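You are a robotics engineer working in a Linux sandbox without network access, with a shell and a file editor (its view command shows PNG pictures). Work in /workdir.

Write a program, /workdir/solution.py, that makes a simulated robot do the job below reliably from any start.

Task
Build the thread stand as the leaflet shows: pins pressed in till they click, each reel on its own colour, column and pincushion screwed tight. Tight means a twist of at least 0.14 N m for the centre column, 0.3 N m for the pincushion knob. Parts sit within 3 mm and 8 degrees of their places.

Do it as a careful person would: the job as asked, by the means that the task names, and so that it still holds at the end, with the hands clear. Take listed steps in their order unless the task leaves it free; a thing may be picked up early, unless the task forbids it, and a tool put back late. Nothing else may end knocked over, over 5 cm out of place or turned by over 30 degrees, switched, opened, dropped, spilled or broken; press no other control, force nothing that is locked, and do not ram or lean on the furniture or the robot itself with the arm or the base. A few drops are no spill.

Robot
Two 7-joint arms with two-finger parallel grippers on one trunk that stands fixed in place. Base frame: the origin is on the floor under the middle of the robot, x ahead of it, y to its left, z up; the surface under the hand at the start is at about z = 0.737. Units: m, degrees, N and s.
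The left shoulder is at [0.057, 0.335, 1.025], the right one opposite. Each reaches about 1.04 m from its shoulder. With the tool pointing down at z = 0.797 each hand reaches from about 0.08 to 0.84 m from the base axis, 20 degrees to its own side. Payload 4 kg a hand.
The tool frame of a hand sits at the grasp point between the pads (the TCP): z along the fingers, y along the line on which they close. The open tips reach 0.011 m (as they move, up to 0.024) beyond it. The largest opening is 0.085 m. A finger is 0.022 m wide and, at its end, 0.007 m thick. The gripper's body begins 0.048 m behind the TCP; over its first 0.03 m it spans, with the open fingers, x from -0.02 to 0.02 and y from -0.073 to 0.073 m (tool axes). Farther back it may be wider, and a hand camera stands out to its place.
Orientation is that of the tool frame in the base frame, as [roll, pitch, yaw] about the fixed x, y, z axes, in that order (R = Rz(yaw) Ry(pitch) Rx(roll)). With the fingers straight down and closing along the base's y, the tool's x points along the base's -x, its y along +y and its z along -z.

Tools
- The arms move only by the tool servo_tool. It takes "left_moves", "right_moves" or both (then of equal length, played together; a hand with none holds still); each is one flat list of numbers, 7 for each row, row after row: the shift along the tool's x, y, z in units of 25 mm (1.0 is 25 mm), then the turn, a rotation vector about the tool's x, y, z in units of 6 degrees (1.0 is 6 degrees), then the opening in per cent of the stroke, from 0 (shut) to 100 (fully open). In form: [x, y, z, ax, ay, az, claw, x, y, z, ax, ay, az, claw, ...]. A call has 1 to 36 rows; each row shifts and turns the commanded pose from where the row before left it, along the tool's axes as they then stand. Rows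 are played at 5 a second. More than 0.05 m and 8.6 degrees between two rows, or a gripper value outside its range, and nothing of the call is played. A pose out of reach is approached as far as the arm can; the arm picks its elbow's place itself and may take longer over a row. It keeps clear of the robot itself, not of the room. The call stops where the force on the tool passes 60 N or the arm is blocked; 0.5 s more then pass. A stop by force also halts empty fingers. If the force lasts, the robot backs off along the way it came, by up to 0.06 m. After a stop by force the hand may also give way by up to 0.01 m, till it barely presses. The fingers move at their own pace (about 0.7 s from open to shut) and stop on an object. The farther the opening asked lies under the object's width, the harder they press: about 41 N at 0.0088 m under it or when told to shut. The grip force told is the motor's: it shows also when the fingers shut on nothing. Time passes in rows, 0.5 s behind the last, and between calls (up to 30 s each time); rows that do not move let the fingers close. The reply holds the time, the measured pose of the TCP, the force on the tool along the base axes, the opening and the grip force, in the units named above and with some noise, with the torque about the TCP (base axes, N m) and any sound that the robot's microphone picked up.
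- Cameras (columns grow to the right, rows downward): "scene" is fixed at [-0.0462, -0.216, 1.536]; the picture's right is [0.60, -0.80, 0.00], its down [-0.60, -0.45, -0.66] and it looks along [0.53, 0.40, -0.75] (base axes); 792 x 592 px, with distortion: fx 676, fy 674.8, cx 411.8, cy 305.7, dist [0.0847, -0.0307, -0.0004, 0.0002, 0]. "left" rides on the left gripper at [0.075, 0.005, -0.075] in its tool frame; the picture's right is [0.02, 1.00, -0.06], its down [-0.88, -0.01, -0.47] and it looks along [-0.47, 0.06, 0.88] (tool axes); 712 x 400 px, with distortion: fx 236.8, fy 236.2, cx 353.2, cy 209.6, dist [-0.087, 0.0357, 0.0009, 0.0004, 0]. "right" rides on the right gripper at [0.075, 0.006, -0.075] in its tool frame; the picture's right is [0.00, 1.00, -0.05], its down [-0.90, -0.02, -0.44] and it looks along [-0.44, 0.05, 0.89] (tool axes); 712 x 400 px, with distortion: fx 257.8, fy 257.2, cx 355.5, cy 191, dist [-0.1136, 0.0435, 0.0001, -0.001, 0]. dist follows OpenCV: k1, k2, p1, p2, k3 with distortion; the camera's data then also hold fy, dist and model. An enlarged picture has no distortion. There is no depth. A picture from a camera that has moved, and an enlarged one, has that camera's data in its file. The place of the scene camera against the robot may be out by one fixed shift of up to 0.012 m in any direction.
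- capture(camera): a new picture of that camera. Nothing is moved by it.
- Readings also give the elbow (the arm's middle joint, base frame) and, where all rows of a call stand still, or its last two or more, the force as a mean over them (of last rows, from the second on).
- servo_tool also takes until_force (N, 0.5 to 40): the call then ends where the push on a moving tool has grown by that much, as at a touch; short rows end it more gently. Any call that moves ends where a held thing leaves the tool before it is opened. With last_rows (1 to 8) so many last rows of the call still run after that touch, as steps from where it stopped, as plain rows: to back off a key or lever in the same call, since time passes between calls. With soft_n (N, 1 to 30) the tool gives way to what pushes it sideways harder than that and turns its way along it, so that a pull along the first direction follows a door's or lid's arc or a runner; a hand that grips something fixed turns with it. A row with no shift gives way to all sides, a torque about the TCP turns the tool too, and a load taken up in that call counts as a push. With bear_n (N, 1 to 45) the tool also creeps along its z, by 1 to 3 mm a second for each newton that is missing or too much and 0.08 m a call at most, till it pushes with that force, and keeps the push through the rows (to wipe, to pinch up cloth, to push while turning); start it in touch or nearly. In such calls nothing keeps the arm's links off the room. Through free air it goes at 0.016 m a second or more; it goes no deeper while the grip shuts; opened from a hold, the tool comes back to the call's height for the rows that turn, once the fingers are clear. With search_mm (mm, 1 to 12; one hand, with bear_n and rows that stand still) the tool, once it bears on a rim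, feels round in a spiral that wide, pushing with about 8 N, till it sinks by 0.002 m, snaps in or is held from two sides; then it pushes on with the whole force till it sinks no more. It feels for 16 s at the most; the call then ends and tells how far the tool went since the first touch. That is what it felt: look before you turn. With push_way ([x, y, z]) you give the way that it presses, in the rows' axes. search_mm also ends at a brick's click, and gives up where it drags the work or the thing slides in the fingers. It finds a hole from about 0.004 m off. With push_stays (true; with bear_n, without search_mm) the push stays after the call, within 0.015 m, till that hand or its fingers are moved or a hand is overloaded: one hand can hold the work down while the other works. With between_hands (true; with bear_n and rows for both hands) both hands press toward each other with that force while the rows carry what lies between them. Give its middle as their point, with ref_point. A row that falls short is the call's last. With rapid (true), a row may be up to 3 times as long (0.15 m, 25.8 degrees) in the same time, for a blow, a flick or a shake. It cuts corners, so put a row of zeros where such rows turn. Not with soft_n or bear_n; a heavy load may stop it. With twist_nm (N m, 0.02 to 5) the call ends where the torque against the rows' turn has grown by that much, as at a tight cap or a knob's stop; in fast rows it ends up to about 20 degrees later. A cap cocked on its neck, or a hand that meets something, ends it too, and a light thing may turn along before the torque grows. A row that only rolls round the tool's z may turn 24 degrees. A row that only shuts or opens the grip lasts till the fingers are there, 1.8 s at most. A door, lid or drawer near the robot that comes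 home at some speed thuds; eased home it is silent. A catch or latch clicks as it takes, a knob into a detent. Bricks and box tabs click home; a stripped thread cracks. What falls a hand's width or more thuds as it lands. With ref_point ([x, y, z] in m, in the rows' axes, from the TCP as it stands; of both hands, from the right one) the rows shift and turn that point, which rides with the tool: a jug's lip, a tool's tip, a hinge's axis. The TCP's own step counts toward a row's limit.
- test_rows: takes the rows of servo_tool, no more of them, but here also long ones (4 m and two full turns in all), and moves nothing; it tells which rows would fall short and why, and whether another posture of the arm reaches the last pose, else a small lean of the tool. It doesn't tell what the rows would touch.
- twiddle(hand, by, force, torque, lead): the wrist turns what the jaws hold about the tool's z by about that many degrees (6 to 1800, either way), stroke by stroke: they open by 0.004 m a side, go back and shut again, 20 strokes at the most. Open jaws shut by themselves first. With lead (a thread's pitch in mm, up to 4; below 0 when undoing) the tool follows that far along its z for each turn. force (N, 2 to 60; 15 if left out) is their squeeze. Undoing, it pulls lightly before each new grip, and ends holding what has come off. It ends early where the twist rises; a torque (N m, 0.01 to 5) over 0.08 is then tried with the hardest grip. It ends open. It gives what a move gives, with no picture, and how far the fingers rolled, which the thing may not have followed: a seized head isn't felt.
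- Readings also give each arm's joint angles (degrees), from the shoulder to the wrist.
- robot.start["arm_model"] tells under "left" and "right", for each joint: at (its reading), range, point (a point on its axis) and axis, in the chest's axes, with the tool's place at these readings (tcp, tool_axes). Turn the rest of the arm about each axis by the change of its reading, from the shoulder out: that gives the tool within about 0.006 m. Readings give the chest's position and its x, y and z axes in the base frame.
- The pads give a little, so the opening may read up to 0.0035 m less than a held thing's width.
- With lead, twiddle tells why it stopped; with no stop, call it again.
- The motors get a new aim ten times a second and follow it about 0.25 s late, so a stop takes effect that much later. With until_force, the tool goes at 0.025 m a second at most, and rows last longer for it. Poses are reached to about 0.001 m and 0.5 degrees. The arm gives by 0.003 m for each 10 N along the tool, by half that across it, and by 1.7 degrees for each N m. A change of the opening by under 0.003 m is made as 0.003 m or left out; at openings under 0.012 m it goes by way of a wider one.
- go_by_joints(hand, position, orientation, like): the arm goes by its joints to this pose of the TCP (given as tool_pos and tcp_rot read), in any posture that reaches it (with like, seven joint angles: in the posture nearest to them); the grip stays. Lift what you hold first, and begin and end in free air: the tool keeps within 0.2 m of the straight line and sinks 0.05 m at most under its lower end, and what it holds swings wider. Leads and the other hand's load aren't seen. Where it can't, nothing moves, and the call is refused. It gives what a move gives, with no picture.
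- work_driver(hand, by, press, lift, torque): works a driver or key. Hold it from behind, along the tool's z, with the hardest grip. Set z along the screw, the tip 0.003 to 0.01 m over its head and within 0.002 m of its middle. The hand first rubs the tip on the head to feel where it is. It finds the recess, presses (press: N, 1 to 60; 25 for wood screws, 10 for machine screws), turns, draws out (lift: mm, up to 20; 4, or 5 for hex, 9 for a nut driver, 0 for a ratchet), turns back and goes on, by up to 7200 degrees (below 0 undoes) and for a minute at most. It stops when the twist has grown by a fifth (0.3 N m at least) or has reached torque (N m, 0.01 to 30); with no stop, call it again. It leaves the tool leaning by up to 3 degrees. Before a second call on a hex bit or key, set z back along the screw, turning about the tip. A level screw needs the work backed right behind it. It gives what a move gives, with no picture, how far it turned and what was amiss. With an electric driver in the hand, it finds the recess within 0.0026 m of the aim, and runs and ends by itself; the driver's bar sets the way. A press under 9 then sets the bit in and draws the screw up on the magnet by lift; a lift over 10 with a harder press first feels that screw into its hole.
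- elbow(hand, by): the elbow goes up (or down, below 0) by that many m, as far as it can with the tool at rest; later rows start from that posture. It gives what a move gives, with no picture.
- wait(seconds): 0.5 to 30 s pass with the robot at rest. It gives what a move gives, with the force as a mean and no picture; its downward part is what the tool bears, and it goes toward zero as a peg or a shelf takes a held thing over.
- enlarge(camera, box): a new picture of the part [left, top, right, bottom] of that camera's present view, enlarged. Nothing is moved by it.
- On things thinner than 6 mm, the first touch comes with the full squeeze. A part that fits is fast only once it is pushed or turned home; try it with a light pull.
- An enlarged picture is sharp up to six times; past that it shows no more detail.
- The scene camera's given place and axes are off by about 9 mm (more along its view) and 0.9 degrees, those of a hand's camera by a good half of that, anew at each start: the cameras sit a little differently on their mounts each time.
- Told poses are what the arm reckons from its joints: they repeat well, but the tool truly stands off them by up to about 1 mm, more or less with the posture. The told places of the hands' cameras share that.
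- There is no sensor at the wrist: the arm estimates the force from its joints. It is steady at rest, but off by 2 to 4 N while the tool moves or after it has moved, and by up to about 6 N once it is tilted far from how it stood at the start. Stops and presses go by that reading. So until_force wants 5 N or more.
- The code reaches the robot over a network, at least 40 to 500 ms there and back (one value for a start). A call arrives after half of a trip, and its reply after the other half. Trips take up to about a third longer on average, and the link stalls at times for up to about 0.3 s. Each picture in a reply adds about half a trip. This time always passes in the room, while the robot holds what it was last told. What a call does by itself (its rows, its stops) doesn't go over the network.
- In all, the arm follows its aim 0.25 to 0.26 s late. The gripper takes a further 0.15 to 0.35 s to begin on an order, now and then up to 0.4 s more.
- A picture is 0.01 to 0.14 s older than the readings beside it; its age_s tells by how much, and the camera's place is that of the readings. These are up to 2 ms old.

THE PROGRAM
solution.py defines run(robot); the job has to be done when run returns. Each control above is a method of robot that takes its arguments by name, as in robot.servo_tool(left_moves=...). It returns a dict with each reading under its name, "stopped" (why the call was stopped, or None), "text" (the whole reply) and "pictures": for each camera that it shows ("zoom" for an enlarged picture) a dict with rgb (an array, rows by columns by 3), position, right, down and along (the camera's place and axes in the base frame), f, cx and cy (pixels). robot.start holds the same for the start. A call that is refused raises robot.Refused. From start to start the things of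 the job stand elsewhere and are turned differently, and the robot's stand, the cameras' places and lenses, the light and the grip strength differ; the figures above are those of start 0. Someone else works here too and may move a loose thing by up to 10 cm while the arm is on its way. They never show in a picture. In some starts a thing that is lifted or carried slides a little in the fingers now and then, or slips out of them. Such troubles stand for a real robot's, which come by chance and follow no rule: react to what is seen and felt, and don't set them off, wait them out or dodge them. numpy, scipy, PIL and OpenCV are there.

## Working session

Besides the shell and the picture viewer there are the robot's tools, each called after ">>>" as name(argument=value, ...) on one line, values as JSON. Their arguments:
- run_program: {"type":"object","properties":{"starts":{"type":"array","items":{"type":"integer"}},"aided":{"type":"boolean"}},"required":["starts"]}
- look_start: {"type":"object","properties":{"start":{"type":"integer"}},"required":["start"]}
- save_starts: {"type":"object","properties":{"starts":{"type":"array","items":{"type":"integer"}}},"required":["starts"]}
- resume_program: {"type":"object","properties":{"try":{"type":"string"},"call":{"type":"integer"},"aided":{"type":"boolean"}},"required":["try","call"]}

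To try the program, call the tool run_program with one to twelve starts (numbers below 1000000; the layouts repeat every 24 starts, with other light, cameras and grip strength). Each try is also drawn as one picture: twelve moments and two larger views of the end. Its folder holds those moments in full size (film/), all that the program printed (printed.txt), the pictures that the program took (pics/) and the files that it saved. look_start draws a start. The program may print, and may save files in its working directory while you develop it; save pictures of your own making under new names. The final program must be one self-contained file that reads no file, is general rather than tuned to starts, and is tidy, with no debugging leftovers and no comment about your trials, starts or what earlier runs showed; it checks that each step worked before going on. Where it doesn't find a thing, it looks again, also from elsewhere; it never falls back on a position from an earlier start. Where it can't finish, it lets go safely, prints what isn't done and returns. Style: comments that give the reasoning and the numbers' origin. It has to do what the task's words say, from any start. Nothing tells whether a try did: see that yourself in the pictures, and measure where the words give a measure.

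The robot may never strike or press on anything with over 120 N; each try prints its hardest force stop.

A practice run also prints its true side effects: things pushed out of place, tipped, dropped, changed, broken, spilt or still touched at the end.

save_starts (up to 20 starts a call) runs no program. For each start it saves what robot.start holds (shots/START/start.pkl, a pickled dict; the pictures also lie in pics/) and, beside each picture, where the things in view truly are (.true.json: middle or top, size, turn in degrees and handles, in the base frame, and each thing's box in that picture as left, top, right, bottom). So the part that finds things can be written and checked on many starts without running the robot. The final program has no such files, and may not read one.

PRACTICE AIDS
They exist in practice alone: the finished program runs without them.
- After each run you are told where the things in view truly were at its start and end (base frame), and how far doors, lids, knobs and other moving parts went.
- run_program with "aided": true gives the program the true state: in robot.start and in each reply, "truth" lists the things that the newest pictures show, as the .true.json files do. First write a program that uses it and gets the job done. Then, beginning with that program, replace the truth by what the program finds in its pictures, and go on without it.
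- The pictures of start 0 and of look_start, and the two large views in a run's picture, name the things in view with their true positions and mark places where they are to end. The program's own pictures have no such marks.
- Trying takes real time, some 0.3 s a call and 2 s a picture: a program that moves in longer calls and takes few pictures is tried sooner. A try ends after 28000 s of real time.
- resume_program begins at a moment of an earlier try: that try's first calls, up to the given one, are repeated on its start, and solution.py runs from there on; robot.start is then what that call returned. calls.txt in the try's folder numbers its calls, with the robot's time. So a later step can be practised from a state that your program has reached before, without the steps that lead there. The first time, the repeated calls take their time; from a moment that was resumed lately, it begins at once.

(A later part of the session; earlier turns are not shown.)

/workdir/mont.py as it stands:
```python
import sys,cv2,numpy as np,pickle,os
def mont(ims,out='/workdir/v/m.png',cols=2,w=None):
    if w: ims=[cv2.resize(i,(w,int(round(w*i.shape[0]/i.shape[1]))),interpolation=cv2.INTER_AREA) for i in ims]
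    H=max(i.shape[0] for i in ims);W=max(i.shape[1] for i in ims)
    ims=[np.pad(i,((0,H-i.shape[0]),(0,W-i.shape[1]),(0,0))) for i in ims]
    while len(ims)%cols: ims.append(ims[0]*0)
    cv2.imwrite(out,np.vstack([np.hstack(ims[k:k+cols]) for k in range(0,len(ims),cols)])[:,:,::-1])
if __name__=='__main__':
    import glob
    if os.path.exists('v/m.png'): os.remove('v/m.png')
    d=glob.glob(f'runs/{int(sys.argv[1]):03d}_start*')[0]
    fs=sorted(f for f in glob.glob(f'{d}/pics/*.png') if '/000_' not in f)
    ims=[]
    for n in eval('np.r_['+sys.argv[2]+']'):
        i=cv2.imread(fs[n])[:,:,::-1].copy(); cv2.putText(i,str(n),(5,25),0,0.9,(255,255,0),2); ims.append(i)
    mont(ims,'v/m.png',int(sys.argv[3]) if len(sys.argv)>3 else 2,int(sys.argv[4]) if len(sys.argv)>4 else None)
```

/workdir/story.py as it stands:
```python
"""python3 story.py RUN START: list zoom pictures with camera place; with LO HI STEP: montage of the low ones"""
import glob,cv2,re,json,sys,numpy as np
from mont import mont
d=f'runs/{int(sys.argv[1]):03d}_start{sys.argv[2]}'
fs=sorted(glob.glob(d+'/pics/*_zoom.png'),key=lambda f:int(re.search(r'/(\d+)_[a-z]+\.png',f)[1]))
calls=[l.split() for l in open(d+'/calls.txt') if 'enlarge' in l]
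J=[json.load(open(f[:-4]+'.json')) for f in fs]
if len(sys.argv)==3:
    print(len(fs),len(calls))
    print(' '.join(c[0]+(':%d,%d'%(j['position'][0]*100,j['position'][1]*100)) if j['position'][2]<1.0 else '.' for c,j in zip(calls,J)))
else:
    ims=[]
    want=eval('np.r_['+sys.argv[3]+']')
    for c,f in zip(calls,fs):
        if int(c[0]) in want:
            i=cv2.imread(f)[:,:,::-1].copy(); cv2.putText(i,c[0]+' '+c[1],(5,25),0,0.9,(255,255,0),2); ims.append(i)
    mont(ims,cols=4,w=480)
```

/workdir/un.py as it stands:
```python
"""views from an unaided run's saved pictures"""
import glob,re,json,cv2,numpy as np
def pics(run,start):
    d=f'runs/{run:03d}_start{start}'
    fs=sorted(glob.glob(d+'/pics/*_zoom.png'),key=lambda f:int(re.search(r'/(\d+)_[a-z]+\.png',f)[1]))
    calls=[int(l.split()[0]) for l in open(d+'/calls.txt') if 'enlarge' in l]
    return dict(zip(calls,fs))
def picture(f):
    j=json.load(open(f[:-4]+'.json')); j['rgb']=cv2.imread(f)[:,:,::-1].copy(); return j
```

```bash
cd /workdir && python3 - <<'E'
import glob,cv2
from mont import mont
ims=[]
for s in range(6012,6022):
    import un
    p=un.pics(53,s); k=sorted(p)
    for c in k[-2:]:
        i=cv2.imread(p[c])[:,:,::-1].copy(); cv2.putText(i,f'{s} {c}',(5,30),0,1.1,(255,255,0),2); ims.append(i)
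mont(ims,cols=4,w=480)
E
for s in 6012 6013 6014 6015 6016 6017 6018 6019 6020 6021; do echo "== $s"; python3 story.py 53 $s; done
```

```text
== 6012
173 173
. . . . . . . . . . . . . . . . . . . . . . . . . . . . 87:59,-24 92:51,-25 96:53,-21 104:53,-21 108:44,-1 109:44,-1 . . . 146:49,24 150:49,17 153:45,19 161:45,19 165:33,-10 166:33,-10 175:33,-11 180:49,15 183:55,11 186:51,9 194:51,9 198:43,-20 199:43,-20 209:43,-21 214:52,24 218:59,28 221:59,23 229:59,22 233:57,-17 234:57,-17 244:57,-17 250:58,23 254:59,30 258:63,28 266:63,27 270:61,-3 271:61,-3 280:61,-3 285:59,15 288:53,19 291:57,21 299:57,21 303:51,6 304:51,6 314:51,6 323:53,13 327:50,6 330:47,10 338:47,10 342:35,0 343:35,0 352:35,0 356:39,27 359:38,19 362:34,22 370:34,22 373:34,-10 374:34,-10 381:33,-11 385:25,1 388:32,-2 391:27,-4 399:27,-4 403:43,-20 404:43,-20 411:43,-21 416:28,14 419:36,15 423:34,10 432:34,10 437:56,-16 438:56,-16 445:57,-17 452:51,5 457:45,10 461:50,12 470:50,11 473:60,-3 474:60,-4 481:61,-3 486:34,15 489:28,19 492:32,21 500:32,21 504:50,5 505:50,5 512:51,6 522:40,34 526:40,27 530:35,30 539:35,30 545:36,0 546:36,0 553:35,0 561:62,-40 564:59,-33 567:64,-34 575:64,-34 . . . 593:33,-4 596:31,-12 599:28,-8 606:28,-8 . . . 624:30,-49 628:37,-52 632:33,-54 640:33,-55 . . . 655:43,-48 658:49,-42 661:50,-47 668:50,-47 . . . 684:49,-26 688:45,-19 691:50,-19 698:50,-19 . . . 714:34,-32 717:26,-33 720:28,-28 727:28,-28 . . . . 758:34,-25 761:26,-26 764:28,-21 772:28,-21 . . . . .
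== 6013
211 211
. . . . . . . . . . . . . . . . . . . . . . . . . . . . 93:59,-4 97:53,0 101:58,1 109:58,1 113:54,24 114:54,24 . . . 148:62,41 151:56,36 154:56,41 162:56,41 166:41,25 167:41,25 177:41,25 188:60,28 191:61,21 195:56,23 203:56,23 207:40,12 208:40,12 217:40,12 222:60,41 225:67,38 228:63,36 236:63,36 240:51,5 241:51,5 256:51,4 263:63,30 267:69,35 271:70,30 279:70,30 283:63,10 284:63,10 293:63,10 299:69,47 302:68,54 305:72,52 313:72,52 317:64,24 318:64,24 333:64,24 339:70,45 342:63,48 345:67,51 353:67,51 356:53,31 357:53,31 367:53,31 372:40,45 375:33,41 378:33,46 386:33,46 389:42,25 390:42,25 397:41,25 408:48,43 412:49,35 415:44,37 423:44,37 427:41,12 428:41,12 435:40,12 439:36,26 442:43,23 445:39,20 453:39,20 457:51,5 458:51,5 465:51,4 471:56,58 474:63,62 478:63,57 486:63,57 490:62,11 491:62,11 498:63,10 503:61,52 506:60,59 509:65,57 . . . . . . . . . . . . . . . . . . . . . . . . 591:56,46 594:55,53 597:59,51 605:59,52 608:63,23 609:63,23 616:64,24 621:54,56 624:47,59 628:51,62 637:50,62 640:53,30 641:53,30 648:53,31 655:61,-19 658:58,-12 661:63,-12 672:56,-7 683:52,-17 686:57,-11 689:58,-16 697:58,-16 . . . 713:35,19 716:28,17 719:29,22 726:29,22 . . . 747:31,12 751:33,5 755:28,6 763:28,6 . . . 778:42,0 781:50,0 784:47,-4 791:47,-4 . . . 806:40,-10 809:43,-3 812:46,-7 819:46,-7 . . . 837:38,-23 840:32,-18 843:37,-17 853:38,-4 865:37,-11 868:31,-5 871:36,-4 878:36,-4 . . . 897:39,-14 900:32,-18 903:33,-13 913:30,-9 926:41,-13 929:35,-8 932:40,-7 940:40,-7 . . . . .
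== 6014
296 296
. . . . . . . . . . . . . . . . . . . . . . . . . . . . 88:52,-16 91:45,-18 95:46,-13 103:46,-13 107:38,5 108:38,5 . . . 145:51,22 148:50,14 151:46,17 159:46,18 163:29,-3 164:29,-3 173:29,-3 178:50,29 181:56,25 184:52,22 192:52,22 196:39,-12 197:39,-12 . . . . . . . . . . . . . . . . . . . . . . . . 280:50,33 283:56,29 286:52,26 294:52,26 299:39,-12 300:39,-12 309:39,-13 314:50,21 317:57,24 320:57,19 328:57,19 332:52,-9 333:52,-9 342:52,-10 347:56,19 350:57,27 353:61,24 361:61,24 365:56,2 366:56,2 375:56,3 380:57,15 383:51,20 386:55,22 394:55,22 398:47,12 399:47,12 408:47,13 417:35,-18 420:41,-22 424:36,-24 446:43,-20 453:41,-11 456:34,-15 459:34,-10 . . . . . . . . . . . . . . . . . . . . . . . . 554:33,-7 559:27,-12 564:27,-7 . . . . . . . . . . . . . . . . . . . . . . . . 646:41,-26 650:47,-22 654:47,-27 673:43,-22 680:41,-13 683:34,-17 686:34,-12 694:34,-12 698:33,9 699:33,9 708:32,9 718:38,39 721:39,31 724:35,33 732:35,33 735:30,-2 736:30,-2 743:29,-3 748:26,21 752:33,21 756:31,17 767:36,14 774:28,22 778:34,18 782:30,15 791:30,15 796:39,-12 797:39,-12 804:39,-13 809:35,27 812:42,30 815:42,25 823:42,25 827:51,-9 828:51,-9 835:52,-10 840:33,-1 843:34,6 846:38,3 854:38,3 858:55,2 859:55,2 866:56,3 870:36,37 873:30,41 876:34,43 884:34,43 888:46,11 889:46,11 896:47,13 900:30,14 903:22,14 906:25,18 914:25,18 918:36,10 919:36,10 926:35,11 934:55,-36 938:53,-28 941:58,-30 949:58,-30 . . . 967:24,-8 970:24,-16 973:19,-13 980:19,-13 . . 992:31,-3 999:32,-33 1003:39,-36 1007:35,-39 1015:35,-39 . . 1027:44,-11 1031:39,-43 1034:44,-38 1037:45,-42 1044:46,-43 . . 1055:54,-2 1059:45,-46 1062:42,-39 1065:47,-39 1072:47,-39 . . . . . . . . . . . . . . . . . . . . . . . . 1158:44,-32 1161:40,-25 1164:45,-25 1171:45,-25 . . 1183:48,10 1189:32,-8 1192:25,-8 1195:27,-4 1202:27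,-4 . . 1213:38,10 1217:31,-16 1220:24,-18 1223:25,-14 1231:25,-14 . . . . .
== 6015
215 215
. . . . . . . . . . . . . . . . . . . . . . . . . . . . 91:58,0 94:53,5 98:58,6 106:58,6 110:55,23 111:55,23 . . . 148:57,33 151:59,26 154:54,27 162:54,27 167:39,18 168:39,18 177:38,18 182:57,36 185:61,30 188:56,30 196:56,30 200:43,6 201:43,6 211:43,5 216:60,37 219:67,36 222:65,32 230:65,32 234:58,3 235:58,3 245:57,3 252:63,45 256:67,51 260:69,47 269:69,47 273:67,14 274:67,14 283:67,14 287:66,43 290:63,50 293:68,50 301:68,50 305:62,28 306:62,28 315:62,28 321:64,56 324:56,56 327:59,60 335:59,60 339:48,30 340:48,30 350:48,30 361:48,56 365:51,49 368:46,50 376:46,50 380:39,18 381:39,18 388:38,18 392:46,62 395:51,56 398:46,56 406:46,56 410:44,7 411:44,7 418:43,6 423:35,40 426:42,39 429:40,35 437:40,35 441:57,4 442:57,4 449:58,3 454:53,28 458:57,34 461:59,30 . . . . . . . . . . . . . . . . . . . . . . . . 543:46,35 546:50,41 549:52,37 557:52,37 561:66,14 562:66,14 569:67,14 574:44,52 577:41,59 580:46,59 588:46,59 591:61,27 592:61,27 599:62,28 604:39,39 607:31,39 610:34,43 618:34,43 622:48,29 623:48,29 630:48,30 640:59,-15 643:53,-19 646:52,-14 657:46,-5 670:56,-15 673:61,-9 676:62,-14 684:62,-14 . . . 702:31,31 706:30,23 709:26,27 717:26,27 . . 728:41,17 732:28,11 735:33,5 738:28,4 745:28,4 . . 756:49,5 765:46,-27 769:53,-25 773:52,-29 785:46,-20 796:41,-17 799:49,-15 802:47,-20 809:47,-20 . . 820:62,9 831:21,-3 834:16,-9 838:14,-4 851:38,-10 865:38,-10 868:37,-2 871:42,-4 878:42,-4 . . 889:62,24 899:24,12 901:19,6 904:17,11 916:38,5 932:38,10 935:30,11 938:34,15 945:34,15 . . 956:48,28 961:33,0 964:27,4 967:32,5 975:32,5 . . . . .
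== 6016
258 258
. . . . . . . . . . . . . . . . . . . . . . . . 82:64,0 85:62,7 89:67,5 97:67,5 101:59,25 102:59,25 . . . 135:62,2 138:58,-2 142:55,1 . . . . . . . . . . . . . . . . . . . . 216:63,38 220:66,31 224:61,31 232:61,31 238:44,18 239:44,18 248:44,18 253:63,41 256:68,34 259:63,34 267:63,34 271:51,8 272:51,8 282:51,7 287:65,42 290:72,42 293:70,38 301:70,38 305:64,8 306:64,8 315:64,8 322:70,46 325:71,53 328:75,50 336:75,50 340:71,20 341:71,20 351:71,19 354:74,50 358:69,56 361:74,57 369:74,57 373:64,31 374:64,31 384:64,31 388:71,59 391:64,56 394:65,61 405:59,59 413:66,53 416:58,52 419:60,57 427:60,57 430:51,30 431:51,30 444:50,31 453:58,57 456:62,50 460:57,51 468:57,51 472:45,18 473:45,18 480:44,18 484:41,38 487:45,32 490:40,31 498:40,31 502:51,9 503:51,9 510:51,7 515:49,55 518:56,56 521:54,51 529:54,51 . . . . . . . . . . . . . . . . . . . . 607:52,43 610:59,46 613:59,41 625:49,53 632:50,47 635:57,48 638:55,43 646:55,43 650:63,9 651:63,9 658:64,8 663:45,14 667:48,21 671:51,17 680:51,17 684:70,19 685:70,19 692:71,19 698:48,27 702:40,26 706:42,31 715:42,31 719:63,30 720:63,30 727:64,31 732:46,48 735:39,47 738:41,52 746:41,52 749:51,30 750:51,30 759:51,30 760:51,30 769:51,30 770:51,30 777:50,31 785:62,-21 788:59,-14 791:64,-14 . . . . . . . . . . . . . . . . . . . . 868:64,-11 871:61,-4 874:65,-4 885:60,-3 896:56,-13 899:61,-7 902:63,-11 910:63,-11 . . . 928:36,24 932:33,17 936:30,21 944:30,21 . . . 960:42,29 963:47,24 966:42,22 973:42,23 . . . 988:42,-2 991:49,0 994:49,-4 1001:49,-4 . . . 1018:56,2 1021:54,10 1024:59,9 1031:59,8 . . . 1049:48,-25 1052:41,-22 1055:45,-19 1065:43,-5 1077:45,-11 1080:37,-11 1083:40,-6 1090:40,-6 . . . 1106:35,-13 1109:29,-9 1112:34,-6 1120:34,-6 . . . . .
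== 6017
199 199
. . . . . . . . . . . . . . . . . . . . . . . . . . . . 92:55,-4 95:48,-8 99:48,-3 107:48,-3 111:42,19 112:42,19 . . . 151:47,41 154:53,37 157:49,34 165:49,34 169:46,0 170:46,0 188:46,0 193:52,21 196:59,25 199:58,20 207:58,20 211:59,6 212:59,6 227:59,6 232:56,28 235:57,36 238:61,33 246:61,33 250:61,20 251:61,20 261:61,20 266:55,40 269:49,44 273:53,46 282:54,46 286:50,29 287:50,29 296:50,29 302:53,37 305:46,34 308:46,39 316:46,39 320:37,23 321:37,23 331:36,24 335:48,48 339:44,42 343:41,46 . . . . . . . . . . . . . . . . . . . . . . . . 433:48,46 436:51,39 439:46,40 447:46,40 451:35,9 452:35,9 467:34,9 470:33,0 473:40,-3 476:35,-5 484:35,-5 487:46,1 488:46,1 495:46,0 500:30,12 503:37,15 506:37,10 514:37,11 518:58,6 519:58,6 526:59,6 532:33,2 536:33,9 540:37,7 548:37,7 552:60,20 553:60,20 560:61,20 566:48,56 570:42,60 574:46,62 583:47,62 586:50,28 587:50,28 594:50,29 600:43,36 603:36,33 606:36,38 615:36,38 618:37,22 619:37,22 626:36,23 635:27,40 639:29,33 643:24,34 652:24,34 656:36,9 657:36,9 664:34,9 672:61,-19 675:58,-12 678:63,-13 686:63,-13 . . . 704:36,-34 708:43,-38 712:38,-40 720:38,-40 . . . 735:32,-23 738:37,-18 741:38,-22 748:38,-22 . . . 766:39,-12 769:36,-5 772:41,-5 779:41,-5 . . . 795:44,-3 798:37,-3 801:39,1 808:40,1 . . . 830:39,-13 833:36,-20 836:33,-16 843:34,-16 . . . 858:36,-16 861:30,-20 864:30,-15 872:30,-15 . . . . .
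== 6018
180 180
. . . . . . . . . . . . . . . . . . . . . . . . . . . . 86:52,-7 91:45,-11 95:45,-6 103:46,-6 107:33,11 108:33,11 . . . 143:54,34 146:59,40 149:60,35 157:61,35 161:51,2 162:51,2 177:52,2 181:54,20 184:52,27 187:57,26 195:57,26 199:49,16 200:49,16 210:49,16 216:55,36 220:47,38 224:51,42 233:51,42 237:37,21 238:37,21 253:36,21 261:49,32 264:52,25 267:47,25 275:47,25 281:26,12 282:26,12 297:26,12 302:49,28 305:52,21 308:47,21 316:47,21 320:28,-1 321:28,-1 330:28,-1 335:50,21 339:57,19 343:54,15 351:54,15 355:41,-6 356:41,-6 366:41,-6 372:31,30 376:36,36 379:37,31 387:37,31 392:51,2 393:51,2 400:52,2 405:39,35 408:37,42 411:42,41 419:42,41 422:49,15 423:49,15 430:49,16 434:47,45 437:40,47 440:43,50 448:43,51 451:37,20 452:37,20 459:37,21 470:40,25 474:38,17 478:34,21 487:34,21 491:27,12 492:27,12 499:26,12 503:24,17 505:26,10 508:21,11 516:21,11 519:29,0 520:29,0 527:28,-1 532:27,19 536:34,23 541:33,18 555:40,18 562:29,21 566:36,20 569:33,16 577:33,16 581:41,-5 582:41,-5 589:41,-6 597:55,-22 600:51,-29 603:49,-24 614:40,-24 622:54,-24 625:51,-17 629:56,-17 637:56,-17 . . . 652:30,-25 656:35,-20 661:37,-25 668:37,-25 . . . 685:36,-24 689:33,-17 693:38,-18 701:38,-18 . . . 718:30,-12 721:22,-13 724:24,-8 732:24,-8 . . . 748:33,-32 751:27,-36 754:26,-31 761:26,-31 . . . 783:37,-17 786:44,-20 789:40,-23 796:40,-23 . . . 815:38,-33 818:31,-37 821:31,-32 829:31,-32 . . . . .
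== 6019
268 268
. . . . . . . . . . . . . . . . . . . . . . . . . . . . 89:54,-7 93:47,-9 97:48,-4 105:48,-4 109:40,9 110:40,9 . . . 150:50,26 154:48,19 158:44,22 167:44,22 172:31,7 173:31,7 183:30,7 188:49,36 191:52,29 194:47,29 202:48,29 206:36,-5 207:36,-5 217:35,-5 222:49,38 225:55,33 228:50,31 236:50,31 . . . . . . . . . . . . . . . . . . . . . . . . 321:53,38 324:61,38 327:58,34 335:58,34 339:50,-8 340:50,-8 349:50,-8 354:47,28 357:54,23 360:49,21 368:49,21 373:59,2 374:59,2 384:59,2 390:55,31 394:52,38 398:56,38 407:57,37 412:54,16 413:54,16 423:54,15 . . . . . . . . . . . . . . . . . . . . . . . . 509:58,29 512:56,36 516:61,35 527:44,31 537:37,20 541:44,21 545:43,16 557:54,23 571:56,20 575:49,20 578:51,24 586:51,24 589:40,18 590:40,18 605:40,18 611:24,43 615:28,37 618:24,36 627:23,36 633:31,7 634:32,7 641:30,7 645:41,31 648:44,25 651:39,25 659:39,25 663:36,-5 664:36,-5 671:35,-6 676:44,18 680:51,17 683:48,13 691:49,13 . . . . . . . . . . . . . . . . . . . . . . . . 773:44,18 776:51,17 779:49,13 787:49,13 791:49,-7 792:49,-7 799:50,-8 804:28,26 807:35,29 810:34,24 821:37,20 828:34,25 831:38,32 834:40,27 842:40,27 846:58,2 847:58,2 854:59,2 859:33,20 862:29,27 865:34,27 873:34,27 877:53,15 878:53,15 885:54,16 888:33,36 891:32,44 894:36,42 905:40,46 913:33,44 916:25,45 919:28,49 927:28,49 930:40,17 931:40,17 938:40,18 946:59,-26 949:55,-20 952:60,-20 960:60,-20 . . . 976:27,-9 979:23,-16 982:21,-11 989:21,-11 . . . 1009:36,-34 1013:40,-40 1016:35,-41 1023:35,-41 . . . 1038:29,-9 1041:36,-6 1044:36,-11 1051:36,-11 . . . 1068:29,-4 1072:28,3 1075:33,1 1082:33,1 . . . 1100:41,21 1103:34,22 1106:37,26 1113:38,26 . . . 1132:34,-28 1135:27,-31 1138:28,-26 1146:28,-26 . . . . .
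== 6020
173 173
. . . . . . . . . . . . . . . . . . . . . . . . . . . . 92:55,-6 96:48,-10 100:48,-5 108:48,-5 112:38,14 113:38,14 . . . 152:50,29 156:49,22 159:45,24 167:45,24 172:30,11 173:30,11 183:30,11 188:49,39 191:53,33 194:48,32 202:48,32 206:36,-1 207:36,-1 217:36,-1 223:50,39 227:58,40 230:56,36 238:56,36 242:50,-2 243:50,-2 253:50,-3 259:54,43 262:57,50 265:60,46 273:60,46 277:58,8 278:58,8 288:58,8 292:54,35 295:48,40 298:52,42 306:52,42 310:52,21 311:52,21 320:52,21 326:52,35 330:45,35 334:47,39 342:46,39 345:38,22 346:38,22 361:38,23 371:33,29 374:31,22 377:28,25 385:28,25 389:31,11 390:31,11 397:30,11 400:27,11 404:30,3 407:25,4 415:25,4 418:37,0 419:37,0 426:36,-1 431:27,46 435:35,47 439:33,43 448:33,43 452:49,-1 453:49,-1 460:50,-2 468:29,19 471:32,26 474:35,22 482:35,22 486:57,9 487:57,9 494:59,9 500:45,35 504:41,41 507:46,42 515:46,42 518:51,20 519:51,20 526:52,21 531:43,55 534:36,54 537:37,59 545:37,59 548:39,21 549:39,21 556:38,23 563:57,-25 566:54,-18 569:59,-18 577:59,-18 . . . 597:25,14 601:22,7 605:19,11 613:19,11 . . 625:33,10 634:26,-22 638:33,-21 641:31,-25 648:31,-25 . . 660:42,-1 665:47,-11 668:54,-8 671:54,-13 678:54,-13 . . 689:55,4 697:41,-36 701:34,-33 705:38,-30 712:38,-30 . . 724:52,19 732:21,2 735:18,-4 738:15,0 745:15,0 . . 758:39,22 . 779:30,-19 782:23,-22 785:23,-17 793:23,-17 . . . . .
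== 6021
291 291
. . . . . . . . . . . . . . . . . . . . . . . . . . . . 87:56,-3 92:48,-5 96:50,-1 104:50,-1 108:40,7 109:40,7 . . . 146:49,39 149:51,46 152:55,43 160:55,43 164:59,4 165:59,4 178:59,4 183:50,48 186:45,53 189:50,54 197:50,54 201:51,15 202:51,15 219:51,16 224:51,41 228:44,40 232:46,44 241:46,44 246:37,14 247:37,14 262:37,14 272:47,32 276:47,24 279:43,27 287:43,27 . . . . . . . . . . . . . . . . . . . . . . . . 375:45,36 378:44,28 381:40,31 389:40,31 393:31,2 394:31,2 409:30,2 414:47,25 417:53,20 420:48,18 428:48,18 432:38,-9 433:38,-9 450:38,-9 459:51,25 463:46,30 467:50,31 487:51,23 496:50,13 499:58,15 502:57,10 510:57,10 514:52,-8 515:52,-8 533:53,-8 538:38,22 541:40,29 545:44,26 554:44,26 559:58,3 560:58,3 567:59,4 572:33,41 575:27,46 579:32,47 592:38,45 600:37,37 603:31,43 606:36,44 614:36,44 617:50,14 618:50,14 625:51,15 630:29,50 633:21,48 637:23,52 646:23,52 649:38,13 650:38,13 657:37,14 667:33,45 671:35,37 674:31,39 682:31,39 687:32,2 688:32,2 695:30,2 701:25,24 705:31,30 709:31,25 721:42,27 730:30,32 733:35,27 736:31,25 744:31,25 749:39,-8 750:39,-8 757:38,-9 762:29,21 766:36,23 770:35,18 779:35,18 784:52,-7 785:52,-7 792:52,-8 798:59,-30 801:57,-22 804:62,-24 812:62,-24 . . . 829:34,-18 832:36,-10 835:40,-14 842:40,-14 . . . 859:31,10 862:25,14 865:29,16 872:29,16 . . . 892:28,-2 896:22,-6 900:21,-1 908:21,-1 . . . 932:40,21 936:42,14 940:37,15 947:37,15 . . 959:36,-5 967:46,-25 971:54,-25 974:51,-29 981:51,-29 . . . 999:35,-23 1002:28,-25 1005:29,-20 1013:29,-20 . . . . . . . . . . . . . . . . . . . . . . . . . . . . . . . . . . . . . . . . . . . . . . . . . . . . . . . . . . . . . . . . . . . . . . . . . . . . . . . . . . . .
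```

View /workdir/v/m.png

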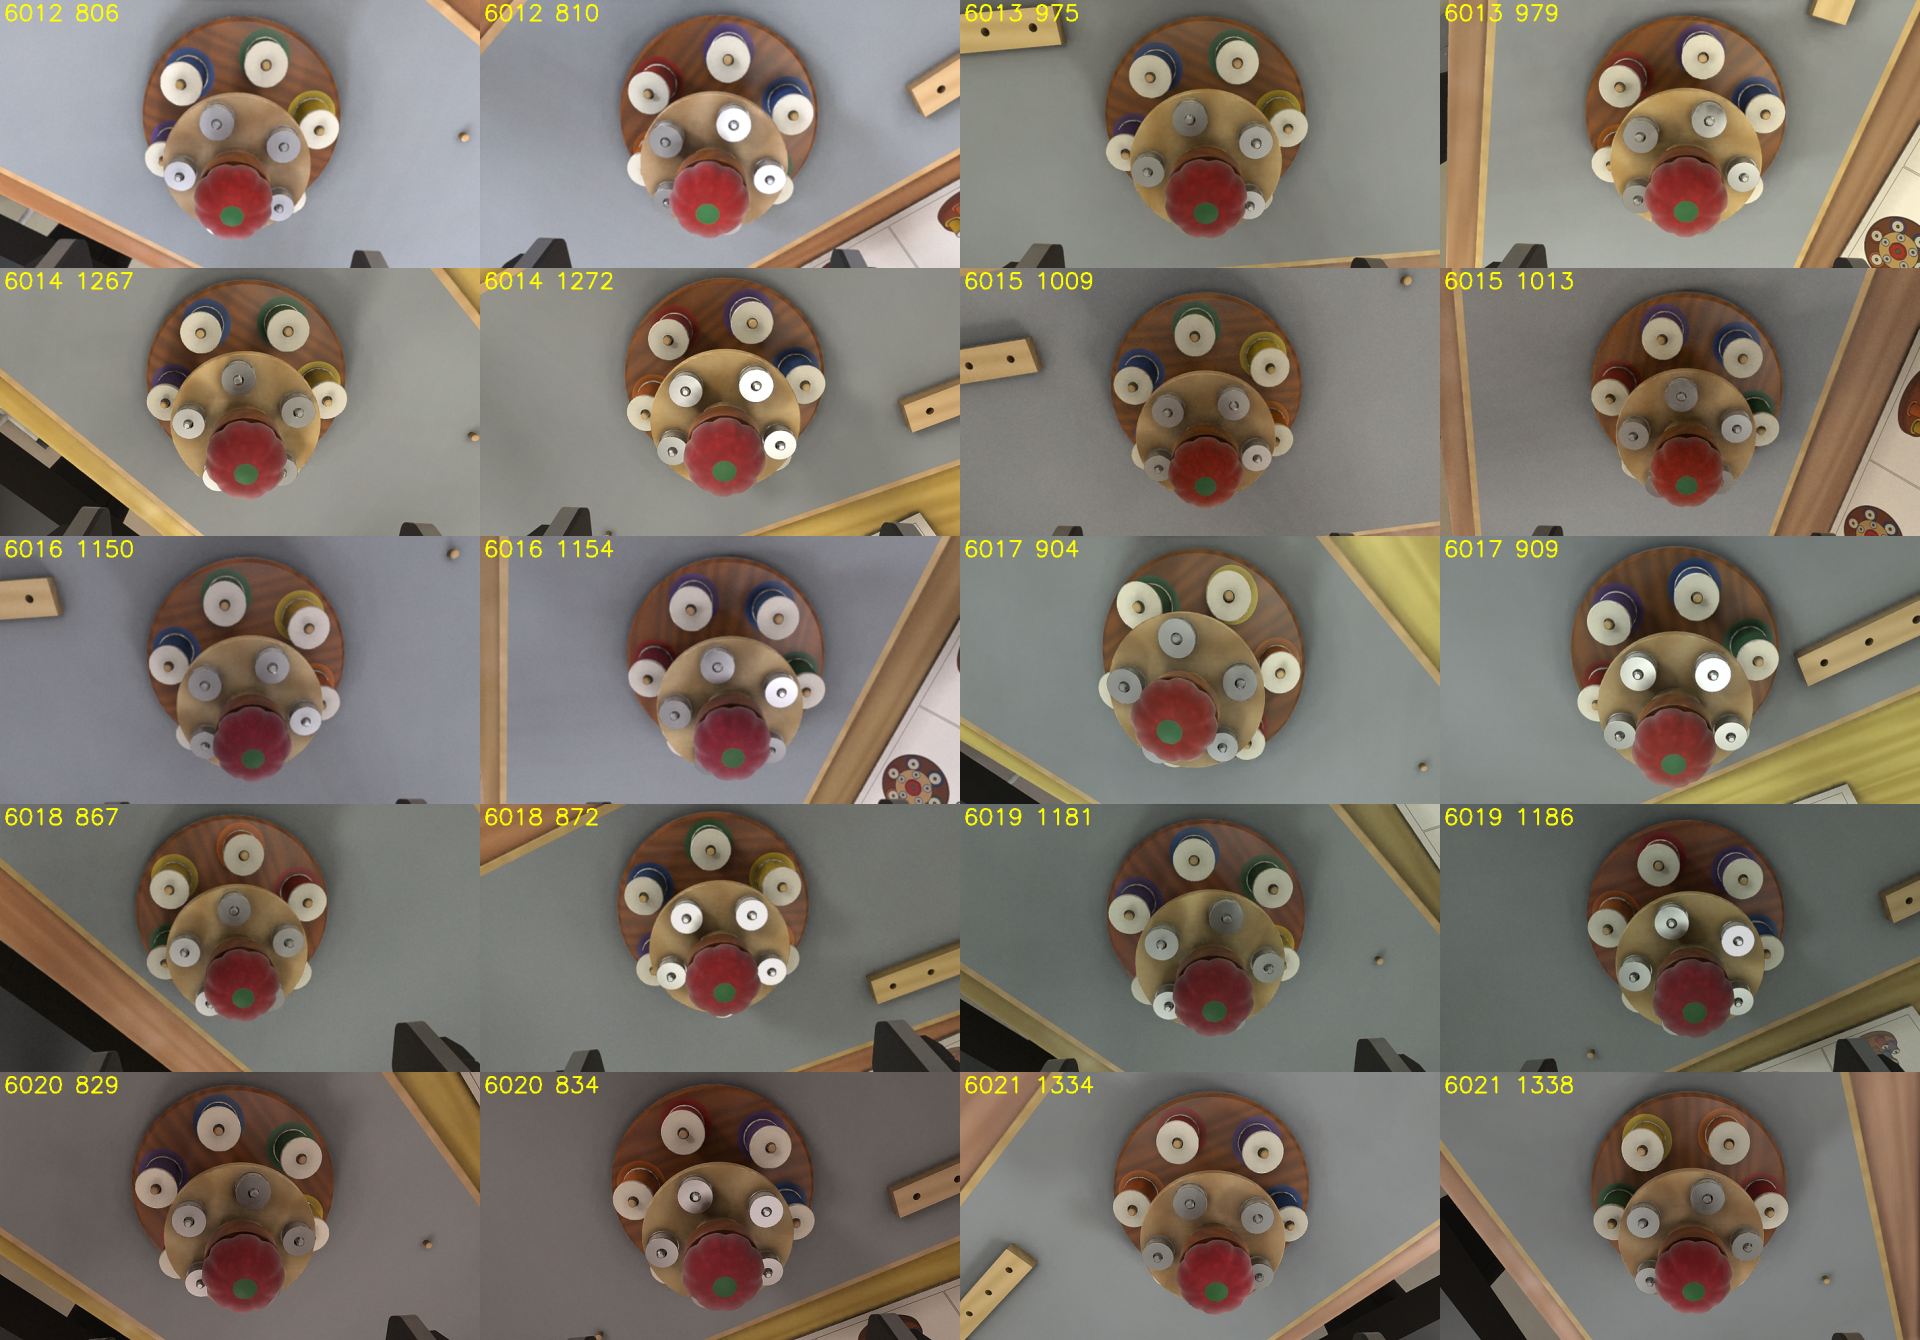

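```bash
cd /workdir && sed -n '1010,1341p' runs/053_start6021/calls.txt | awk '{printf "%s:%s:%s ", $1,$2,substr($4,1,4)} END{print ""}' | fold -w 220; python3 - <<'E'
import un,cv2
from mont import mont
p=un.pics(53,6021); k=[c for c in sorted(p) if c>=985]
print(k)
sel=k[:14]+k[14:-8:6]+k[-8:]
ims=[]
for c in sel[:32]:
    i=cv2.imread(p[c])[:,:,::-1].copy(); cv2.putText(i,f'{c}',(5,30),0,1.1,(255,255,0),2); ims.append(i)
mont(ims,cols=5,w=380)
E
grep -n "^def \|^class \|    def " solution.py | sed -n '60,140p'
```

```text
1010:2093.4:serv 1011:2095.5:serv 1012:2097.7:serv 1013:2098.1:enla 1014:2101.1:serv 1015:2104.1:serv 1016:2104.5:enla 1017:2105.3:enla 1018:2107.8:serv 1019:2111.8:serv 1020:2113.2:serv 1021:2115.2:serv 1022:2116.9:serv
 1023:2118.4:serv 1024:2121.1:serv 1025:2172.7:twid 1026:2178.5:serv 1027:2230.4:twid 1028:2236.1:serv 1029:2296.4:twid 1030:2298.1:serv 1031:2300.4:serv 1032:2302.2:serv 1033:2304.5:serv 1034:2306.6:serv 1035:2310.3:ser
v 1036:2313.6:elbo 1037:2316.6:serv 1038:2319.5:serv 1039:2321.8:serv 1040:2322.3:enla 1041:2324.8:serv 1042:2325.2:enla 1043:2327.6:serv 1044:2328.0:enla 1045:2330.7:serv 1046:2333.3:serv 1047:2333.7:enla 1048:2336.2:se
rv 1049:2336.7:enla 1050:2339.0:serv 1051:2339.4:enla 1052:2342.1:serv 1053:2344.6:serv 1054:2345.0:enla 1055:2347.4:serv 1056:2347.8:enla 1057:2350.1:serv 1058:2350.6:enla 1059:2353.3:serv 1060:2355.9:serv 1061:2357.7:e
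lbo 1062:2358.1:enla 1063:2360.6:serv 1064:2361.0:enla 1065:2363.3:serv 1066:2363.7:enla 1067:2365.9:serv 1068:2368.4:serv 1069:2370.9:serv 1070:2373.6:serv 1071:2376.3:serv 1072:2379.0:serv 1073:2380.9:serv 1074:2381.4:
enla 1075:2383.7:serv 1076:2384.1:enla 1077:2386.5:serv 1078:2387.7:elbo 1079:2388.1:enla 1080:2390.8:serv 1081:2393.3:serv 1082:2393.7:enla 1083:2396.4:serv 1084:2396.8:enla 1085:2399.1:serv 1086:2399.5:enla 1087:2402.3
:serv 1088:2404.8:serv 1089:2406.6:elbo 1090:2407.0:enla 1091:2409.3:serv 1092:2409.7:enla 1093:2412.1:serv 1094:2412.6:enla 1095:2415.3:serv 1096:2417.9:serv 1097:2419.3:elbo 1098:2419.7:enla 1099:2422.1:serv 1100:2423.
3:elbo 1101:2423.7:enla 1102:2426.2:serv 1103:2427.4:elbo 1104:2427.9:enla 1105:2441.1:serv 1106:2443.4:serv 1107:2444.8:serv 1108:2447.1:serv 1109:2448.6:serv 1110:2451.1:serv 1111:2453.6:serv 1112:2456.2:serv 1113:2458
.7:serv 1114:2461.2:serv 1115:2463.5:serv 1116:2463.9:enla 1117:2466.4:serv 1118:2466.8:enla 1119:2469.2:serv 1120:2470.4:elbo 1121:2470.8:enla 1122:2473.6:serv 1123:2476.2:serv 1124:2476.5:enla 1125:2479.1:serv 1126:247
9.5:enla 1127:2481.8:serv 1128:2482.2:enla 1129:2484.9:serv 1130:2487.4:serv 1131:2487.9:enla 1132:2490.4:serv 1133:2490.8:enla 1134:2493.3:serv 1135:2493.7:enla 1136:2496.4:serv 1137:2499.0:serv 1138:2499.4:enla 1139:25
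01.8:serv 1140:2502.2:enla 1141:2504.5:serv 1142:2504.9:enla 1143:2507.1:serv 1144:2509.6:serv 1145:2512.1:serv 1146:2514.7:serv 1147:2517.2:serv 1148:2519.7:serv 1149:2521.6:serv 1150:2522.0:enla 1151:2524.4:serv 1152:2
524.8:enla 1153:2527.3:serv 1154:2529.1:elbo 1155:2529.6:enla 1156:2532.3:serv 1157:2534.9:serv 1158:2535.3:enla 1159:2537.9:serv 1160:2538.3:enla 1161:2540.7:serv 1162:2541.1:enla 1163:2543.8:serv 1164:2545.0:elbo 1165:
2547.6:serv 1166:2549.1:elbo 1167:2549.5:enla 1168:2552.1:serv 1169:2552.5:enla 1170:2555.0:serv 1171:2556.2:elbo 1172:2556.6:enla 1173:2559.4:serv 1174:2560.9:elbo 1175:2563.4:serv 1176:2565.5:elbo 1177:2565.9:enla 1178
:2568.4:serv 1179:2568.9:enla 1180:2571.3:serv 1181:2571.8:enla 1182:2587.0:serv 1183:2589.5:serv 1184:2592.1:serv 1185:2594.4:serv 1186:2596.8:serv 1187:2598.8:serv 1188:2602.2:serv 1189:2604.3:serv 1190:2606.0:serv 119
1:2607.9:serv 1192:2608.3:enla 1193:2610.4:serv 1194:2611.9:serv 1195:2613.4:serv 1196:2616.6:serv 1197:2618.4:serv 1198:2620.2:serv 1199:2622.3:serv 1200:2622.7:enla 1201:2624.7:serv 1202:2626.2:serv 1203:2627.7:serv 12
04:2631.1:serv 1205:2633.0:serv 1206:2634.5:serv 1207:2636.4:serv 1208:2636.8:enla 1209:2638.8:serv 1210:2640.3:serv 1211:2641.8:serv 1212:2645.2:serv 1213:2647.0:serv 1214:2648.8:serv 1215:2650.7:serv 1216:2651.1:enla 1
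217:2653.2:serv 1218:2655.5:serv 1219:2656.8:serv 1220:2659.1:serv 1221:2660.6:serv 1222:2662.3:serv 1223:2664.7:serv 1224:2667.0:serv 1225:2668.3:elbo 1226:2670.6:serv 1227:2672.2:elbo 1228:2673.7:serv 1229:2674.1:enla 
1230:2676.4:serv 1231:2678.5:elbo 1232:2678.9:enla 1233:2681.3:serv 1234:2682.8:elbo 1235:2683.3:enla 1236:2686.0:serv 1237:2688.6:serv 1238:2689.0:enla 1239:2691.6:serv 1240:2692.0:enla 1241:2694.3:serv 1242:2694.8:enla
 1243:2697.5:serv 1244:2700.0:serv 1245:2700.5:enla 1246:2703.0:serv 1247:2703.4:enla 1248:2705.9:serv 1249:2706.3:enla 1250:2709.0:serv 1251:2711.6:serv 1252:2713.2:elbo 1253:2713.6:enla 1254:2716.3:serv 1255:2716.8:enl
a 1256:2719.1:serv 1257:2720.3:elbo 1258:2720.8:enla 1259:2722.9:serv 1260:2725.4:serv 1261:2728.0:serv 1262:2730.5:serv 1263:2733.1:serv 1264:2735.6:serv 1265:2737.5:serv 1266:2737.9:enla 1267:2740.4:serv 1268:2741.6:el
bo 1269:2742.0:enla 1270:2744.4:serv 1271:2746.0:elbo 1272:2746.5:enla 1273:2749.3:serv 1274:2750.5:elbo 1275:2753.0:serv 1276:2753.4:enla 1277:2755.8:serv 1278:2756.2:enla 1279:2758.6:serv 1280:2759.0:enla 1281:2761.7:s
erv 1282:2764.2:serv 1283:2764.7:enla 1284:2767.0:serv 1285:2767.4:enla 1286:2769.8:serv 1287:2770.2:enla 1288:2773.0:serv 1289:2774.8:elbo 1290:2777.4:serv 1291:2777.9:enla 1292:2780.4:serv 1293:2780.8:enla 1294:2783.2:
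serv 1295:2783.6:enla 1296:2798.7:serv 1297:2801.2:serv 1298:2803.7:serv 1299:2806.3:serv 1300:2808.8:serv 1301:2810.8:serv 1302:2811.2:enla 1303:2813.1:serv 1304:2814.7:serv 1305:2815.1:enla 1306:2817.1:serv 1307:2818.6
:serv 1308:2819.0:enla 1309:2822.0:serv 1310:2823.5:serv 1311:2824.8:serv 1312:2828.2:serv 1313:2830.0:serv 1314:2831.9:serv 1315:2833.6:serv 1316:2849.2:twid 1317:2850.9:serv 1318:2853.1:serv 1319:2854.7:serv 1320:2856.
2:serv 1321:2857.7:serv 1322:2859.2:serv 1323:2860.7:serv 1324:2862.4:serv 1325:2864.8:serv 1326:2866.5:serv 1327:2869.2:serv 1328:2870.8:elbo 1329:2873.5:serv 1330:2875.1:elbo 1331:2875.5:enla 1332:2878.4:serv 1333:2881
.2:serv 1334:2881.6:enla 1335:2884.6:serv 1336:2887.3:serv 1337:2889.1:elbo 1338:2889.6:enla 1339:2897.2:serv 1340:2899.5:serv 1341:2901.8:serv 
[985, 992, 999, 1002, 1005, 1013, 1016, 1017, 1040, 1042, 1044, 1047, 1049, 1051, 1054, 1056, 1058, 1062, 1064, 1066, 1074, 1076, 1079, 1082, 1084, 1086, 1090, 1092, 1094, 1098, 1101, 1104, 1116, 1118, 1121, 1124, 1126, 1128, 1131, 1133, 1135, 1138, 1140, 1142, 1150, 1152, 1155, 1158, 1160, 1162, 1167, 1169, 1172, 1177, 1179, 1181, 1192, 1200, 1208, 1216, 1229, 1232, 1235, 1238, 1240, 1242, 1245, 1247, 1249, 1253, 1255, 1258, 1266, 1269, 1272, 1276, 1278, 1280, 1283, 1285, 1287, 1291, 1293, 1295, 1302, 1305, 1308, 1331, 1334, 1338]
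533:def peg_under(bobbin, tier):
538:def laden(tier, bobbins):
545:class Part:
548:    def __init__(self, shape, foot, scale, axes=np.eye(3), colour=None):
559:    def width(self):
564:    def skin(self):
567:    def place(self, local):
570:    def local(self, points):
573:    def moved(self, shift=0.0, turn=(0, 0, 0), grow=0.0):
578:    def carried(self, origin, axes, new_origin, new_axes):
583:    def reversed(self):
587:    def matches(self, other):
592:    def overlaps(self, other):
600:    def hides(self, points, eye):
617:    def outline(self, eye, others=()):
645:def support(part, views, shifts=np.zeros((1, 3)), blur=MM, others=()):
663:def run_ons(part):
674:def score(part, views, others=()):
681:def nudge(part, views, shifts, others=()):
686:def fit(part, views, reach, free, others=(), frame=np.eye(3)):
716:def scan(poses, views, grid, least):
738:def nearest_views(views, point):
744:def settle(part, views, reach, free, others=(), frame=np.eye(3)):
757:def warmth(rgb):
763:class Mat:
770:    def __init__(self, views, z):
791:        def misfit(rectangle):
800:    def point(self, back, left, up=0.0):
803:    def outside(self, points):
807:    def ground(self, step):
815:    def surroundings(self):
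833:def hue(points, views, screens):
842:def tilted_poses(shape, scale, tilt):
855:def leans(shape):
862:class Bench:
865:    def __init__(self, robot):
873:    def first_look(self):
891:    def sidestep(self):
895:    def overview(self):
904:    def survey(self):
922:    def look_round(self, arm):
931:    def find_base(self, views):
959:    def built_on(self, base):
963:    def fitted(self, shape):
966:    def remeasure(self, bearer, views, *newcomer):
979:    def find_loose(self, views, in_work=None, begun=None):
999:    def missing(self, shape):
1003:    def raise_ground(self, grid, dropped):
1011:    def examine(self, hits, views, most=None):
1018:    def collect(self, found, least):
1024:    def replace(self, old, new):
1027:    def near(self, part, but=None):
1032:    def obstacles(self, but=None):
1036:    def travel(self, arm, position, yaw, pitch=0.0, opening=None):
1050:    def cross(self, arm, position, yaw, pitch, opening):
1070:    def park_place(self, arm):
1075:    def park(self, arm):
1079:    def make_way(self, arm):
1082:    def other(self, arm):
1085:    def can_go(self, arm, position, yaw, pitch):
1107:def room(obstacles, position, yaw, pitch, gap):
1113:def slanted_position(part, yaw, pitch, lowest):
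1123:def ways_to_grip(part, lead):
1153:def is_on(part, seat):
1158:class Job(Bench):
1161:    def __init__(self, robot):
1167:    def best_grip(self, part, seat, keep=None):
1196:    def at_ease(self, arm, place, margin):
1200:    def fitters(self, seat):
1206:    def inspect(self, part, grip):
1229:    def take(self, seat):
1260:    def grasp(self, part, grip):
1281:    def measure_load(self, arm):
1307:    def set_aside(self, arm, seat):
1330:    def put_down(self, arm, spot, yaw):
1342:    def let_go(self, arm):
1350:    def seat(self, shape, k):
1360:    def sight_stand(self, arm, shape, *newcomer):
1367:    def seat_yaw(self, arm, seat):
1375:        def cost(yaw):
1382:    def touch_off(self, arm, spot, yaw):
```

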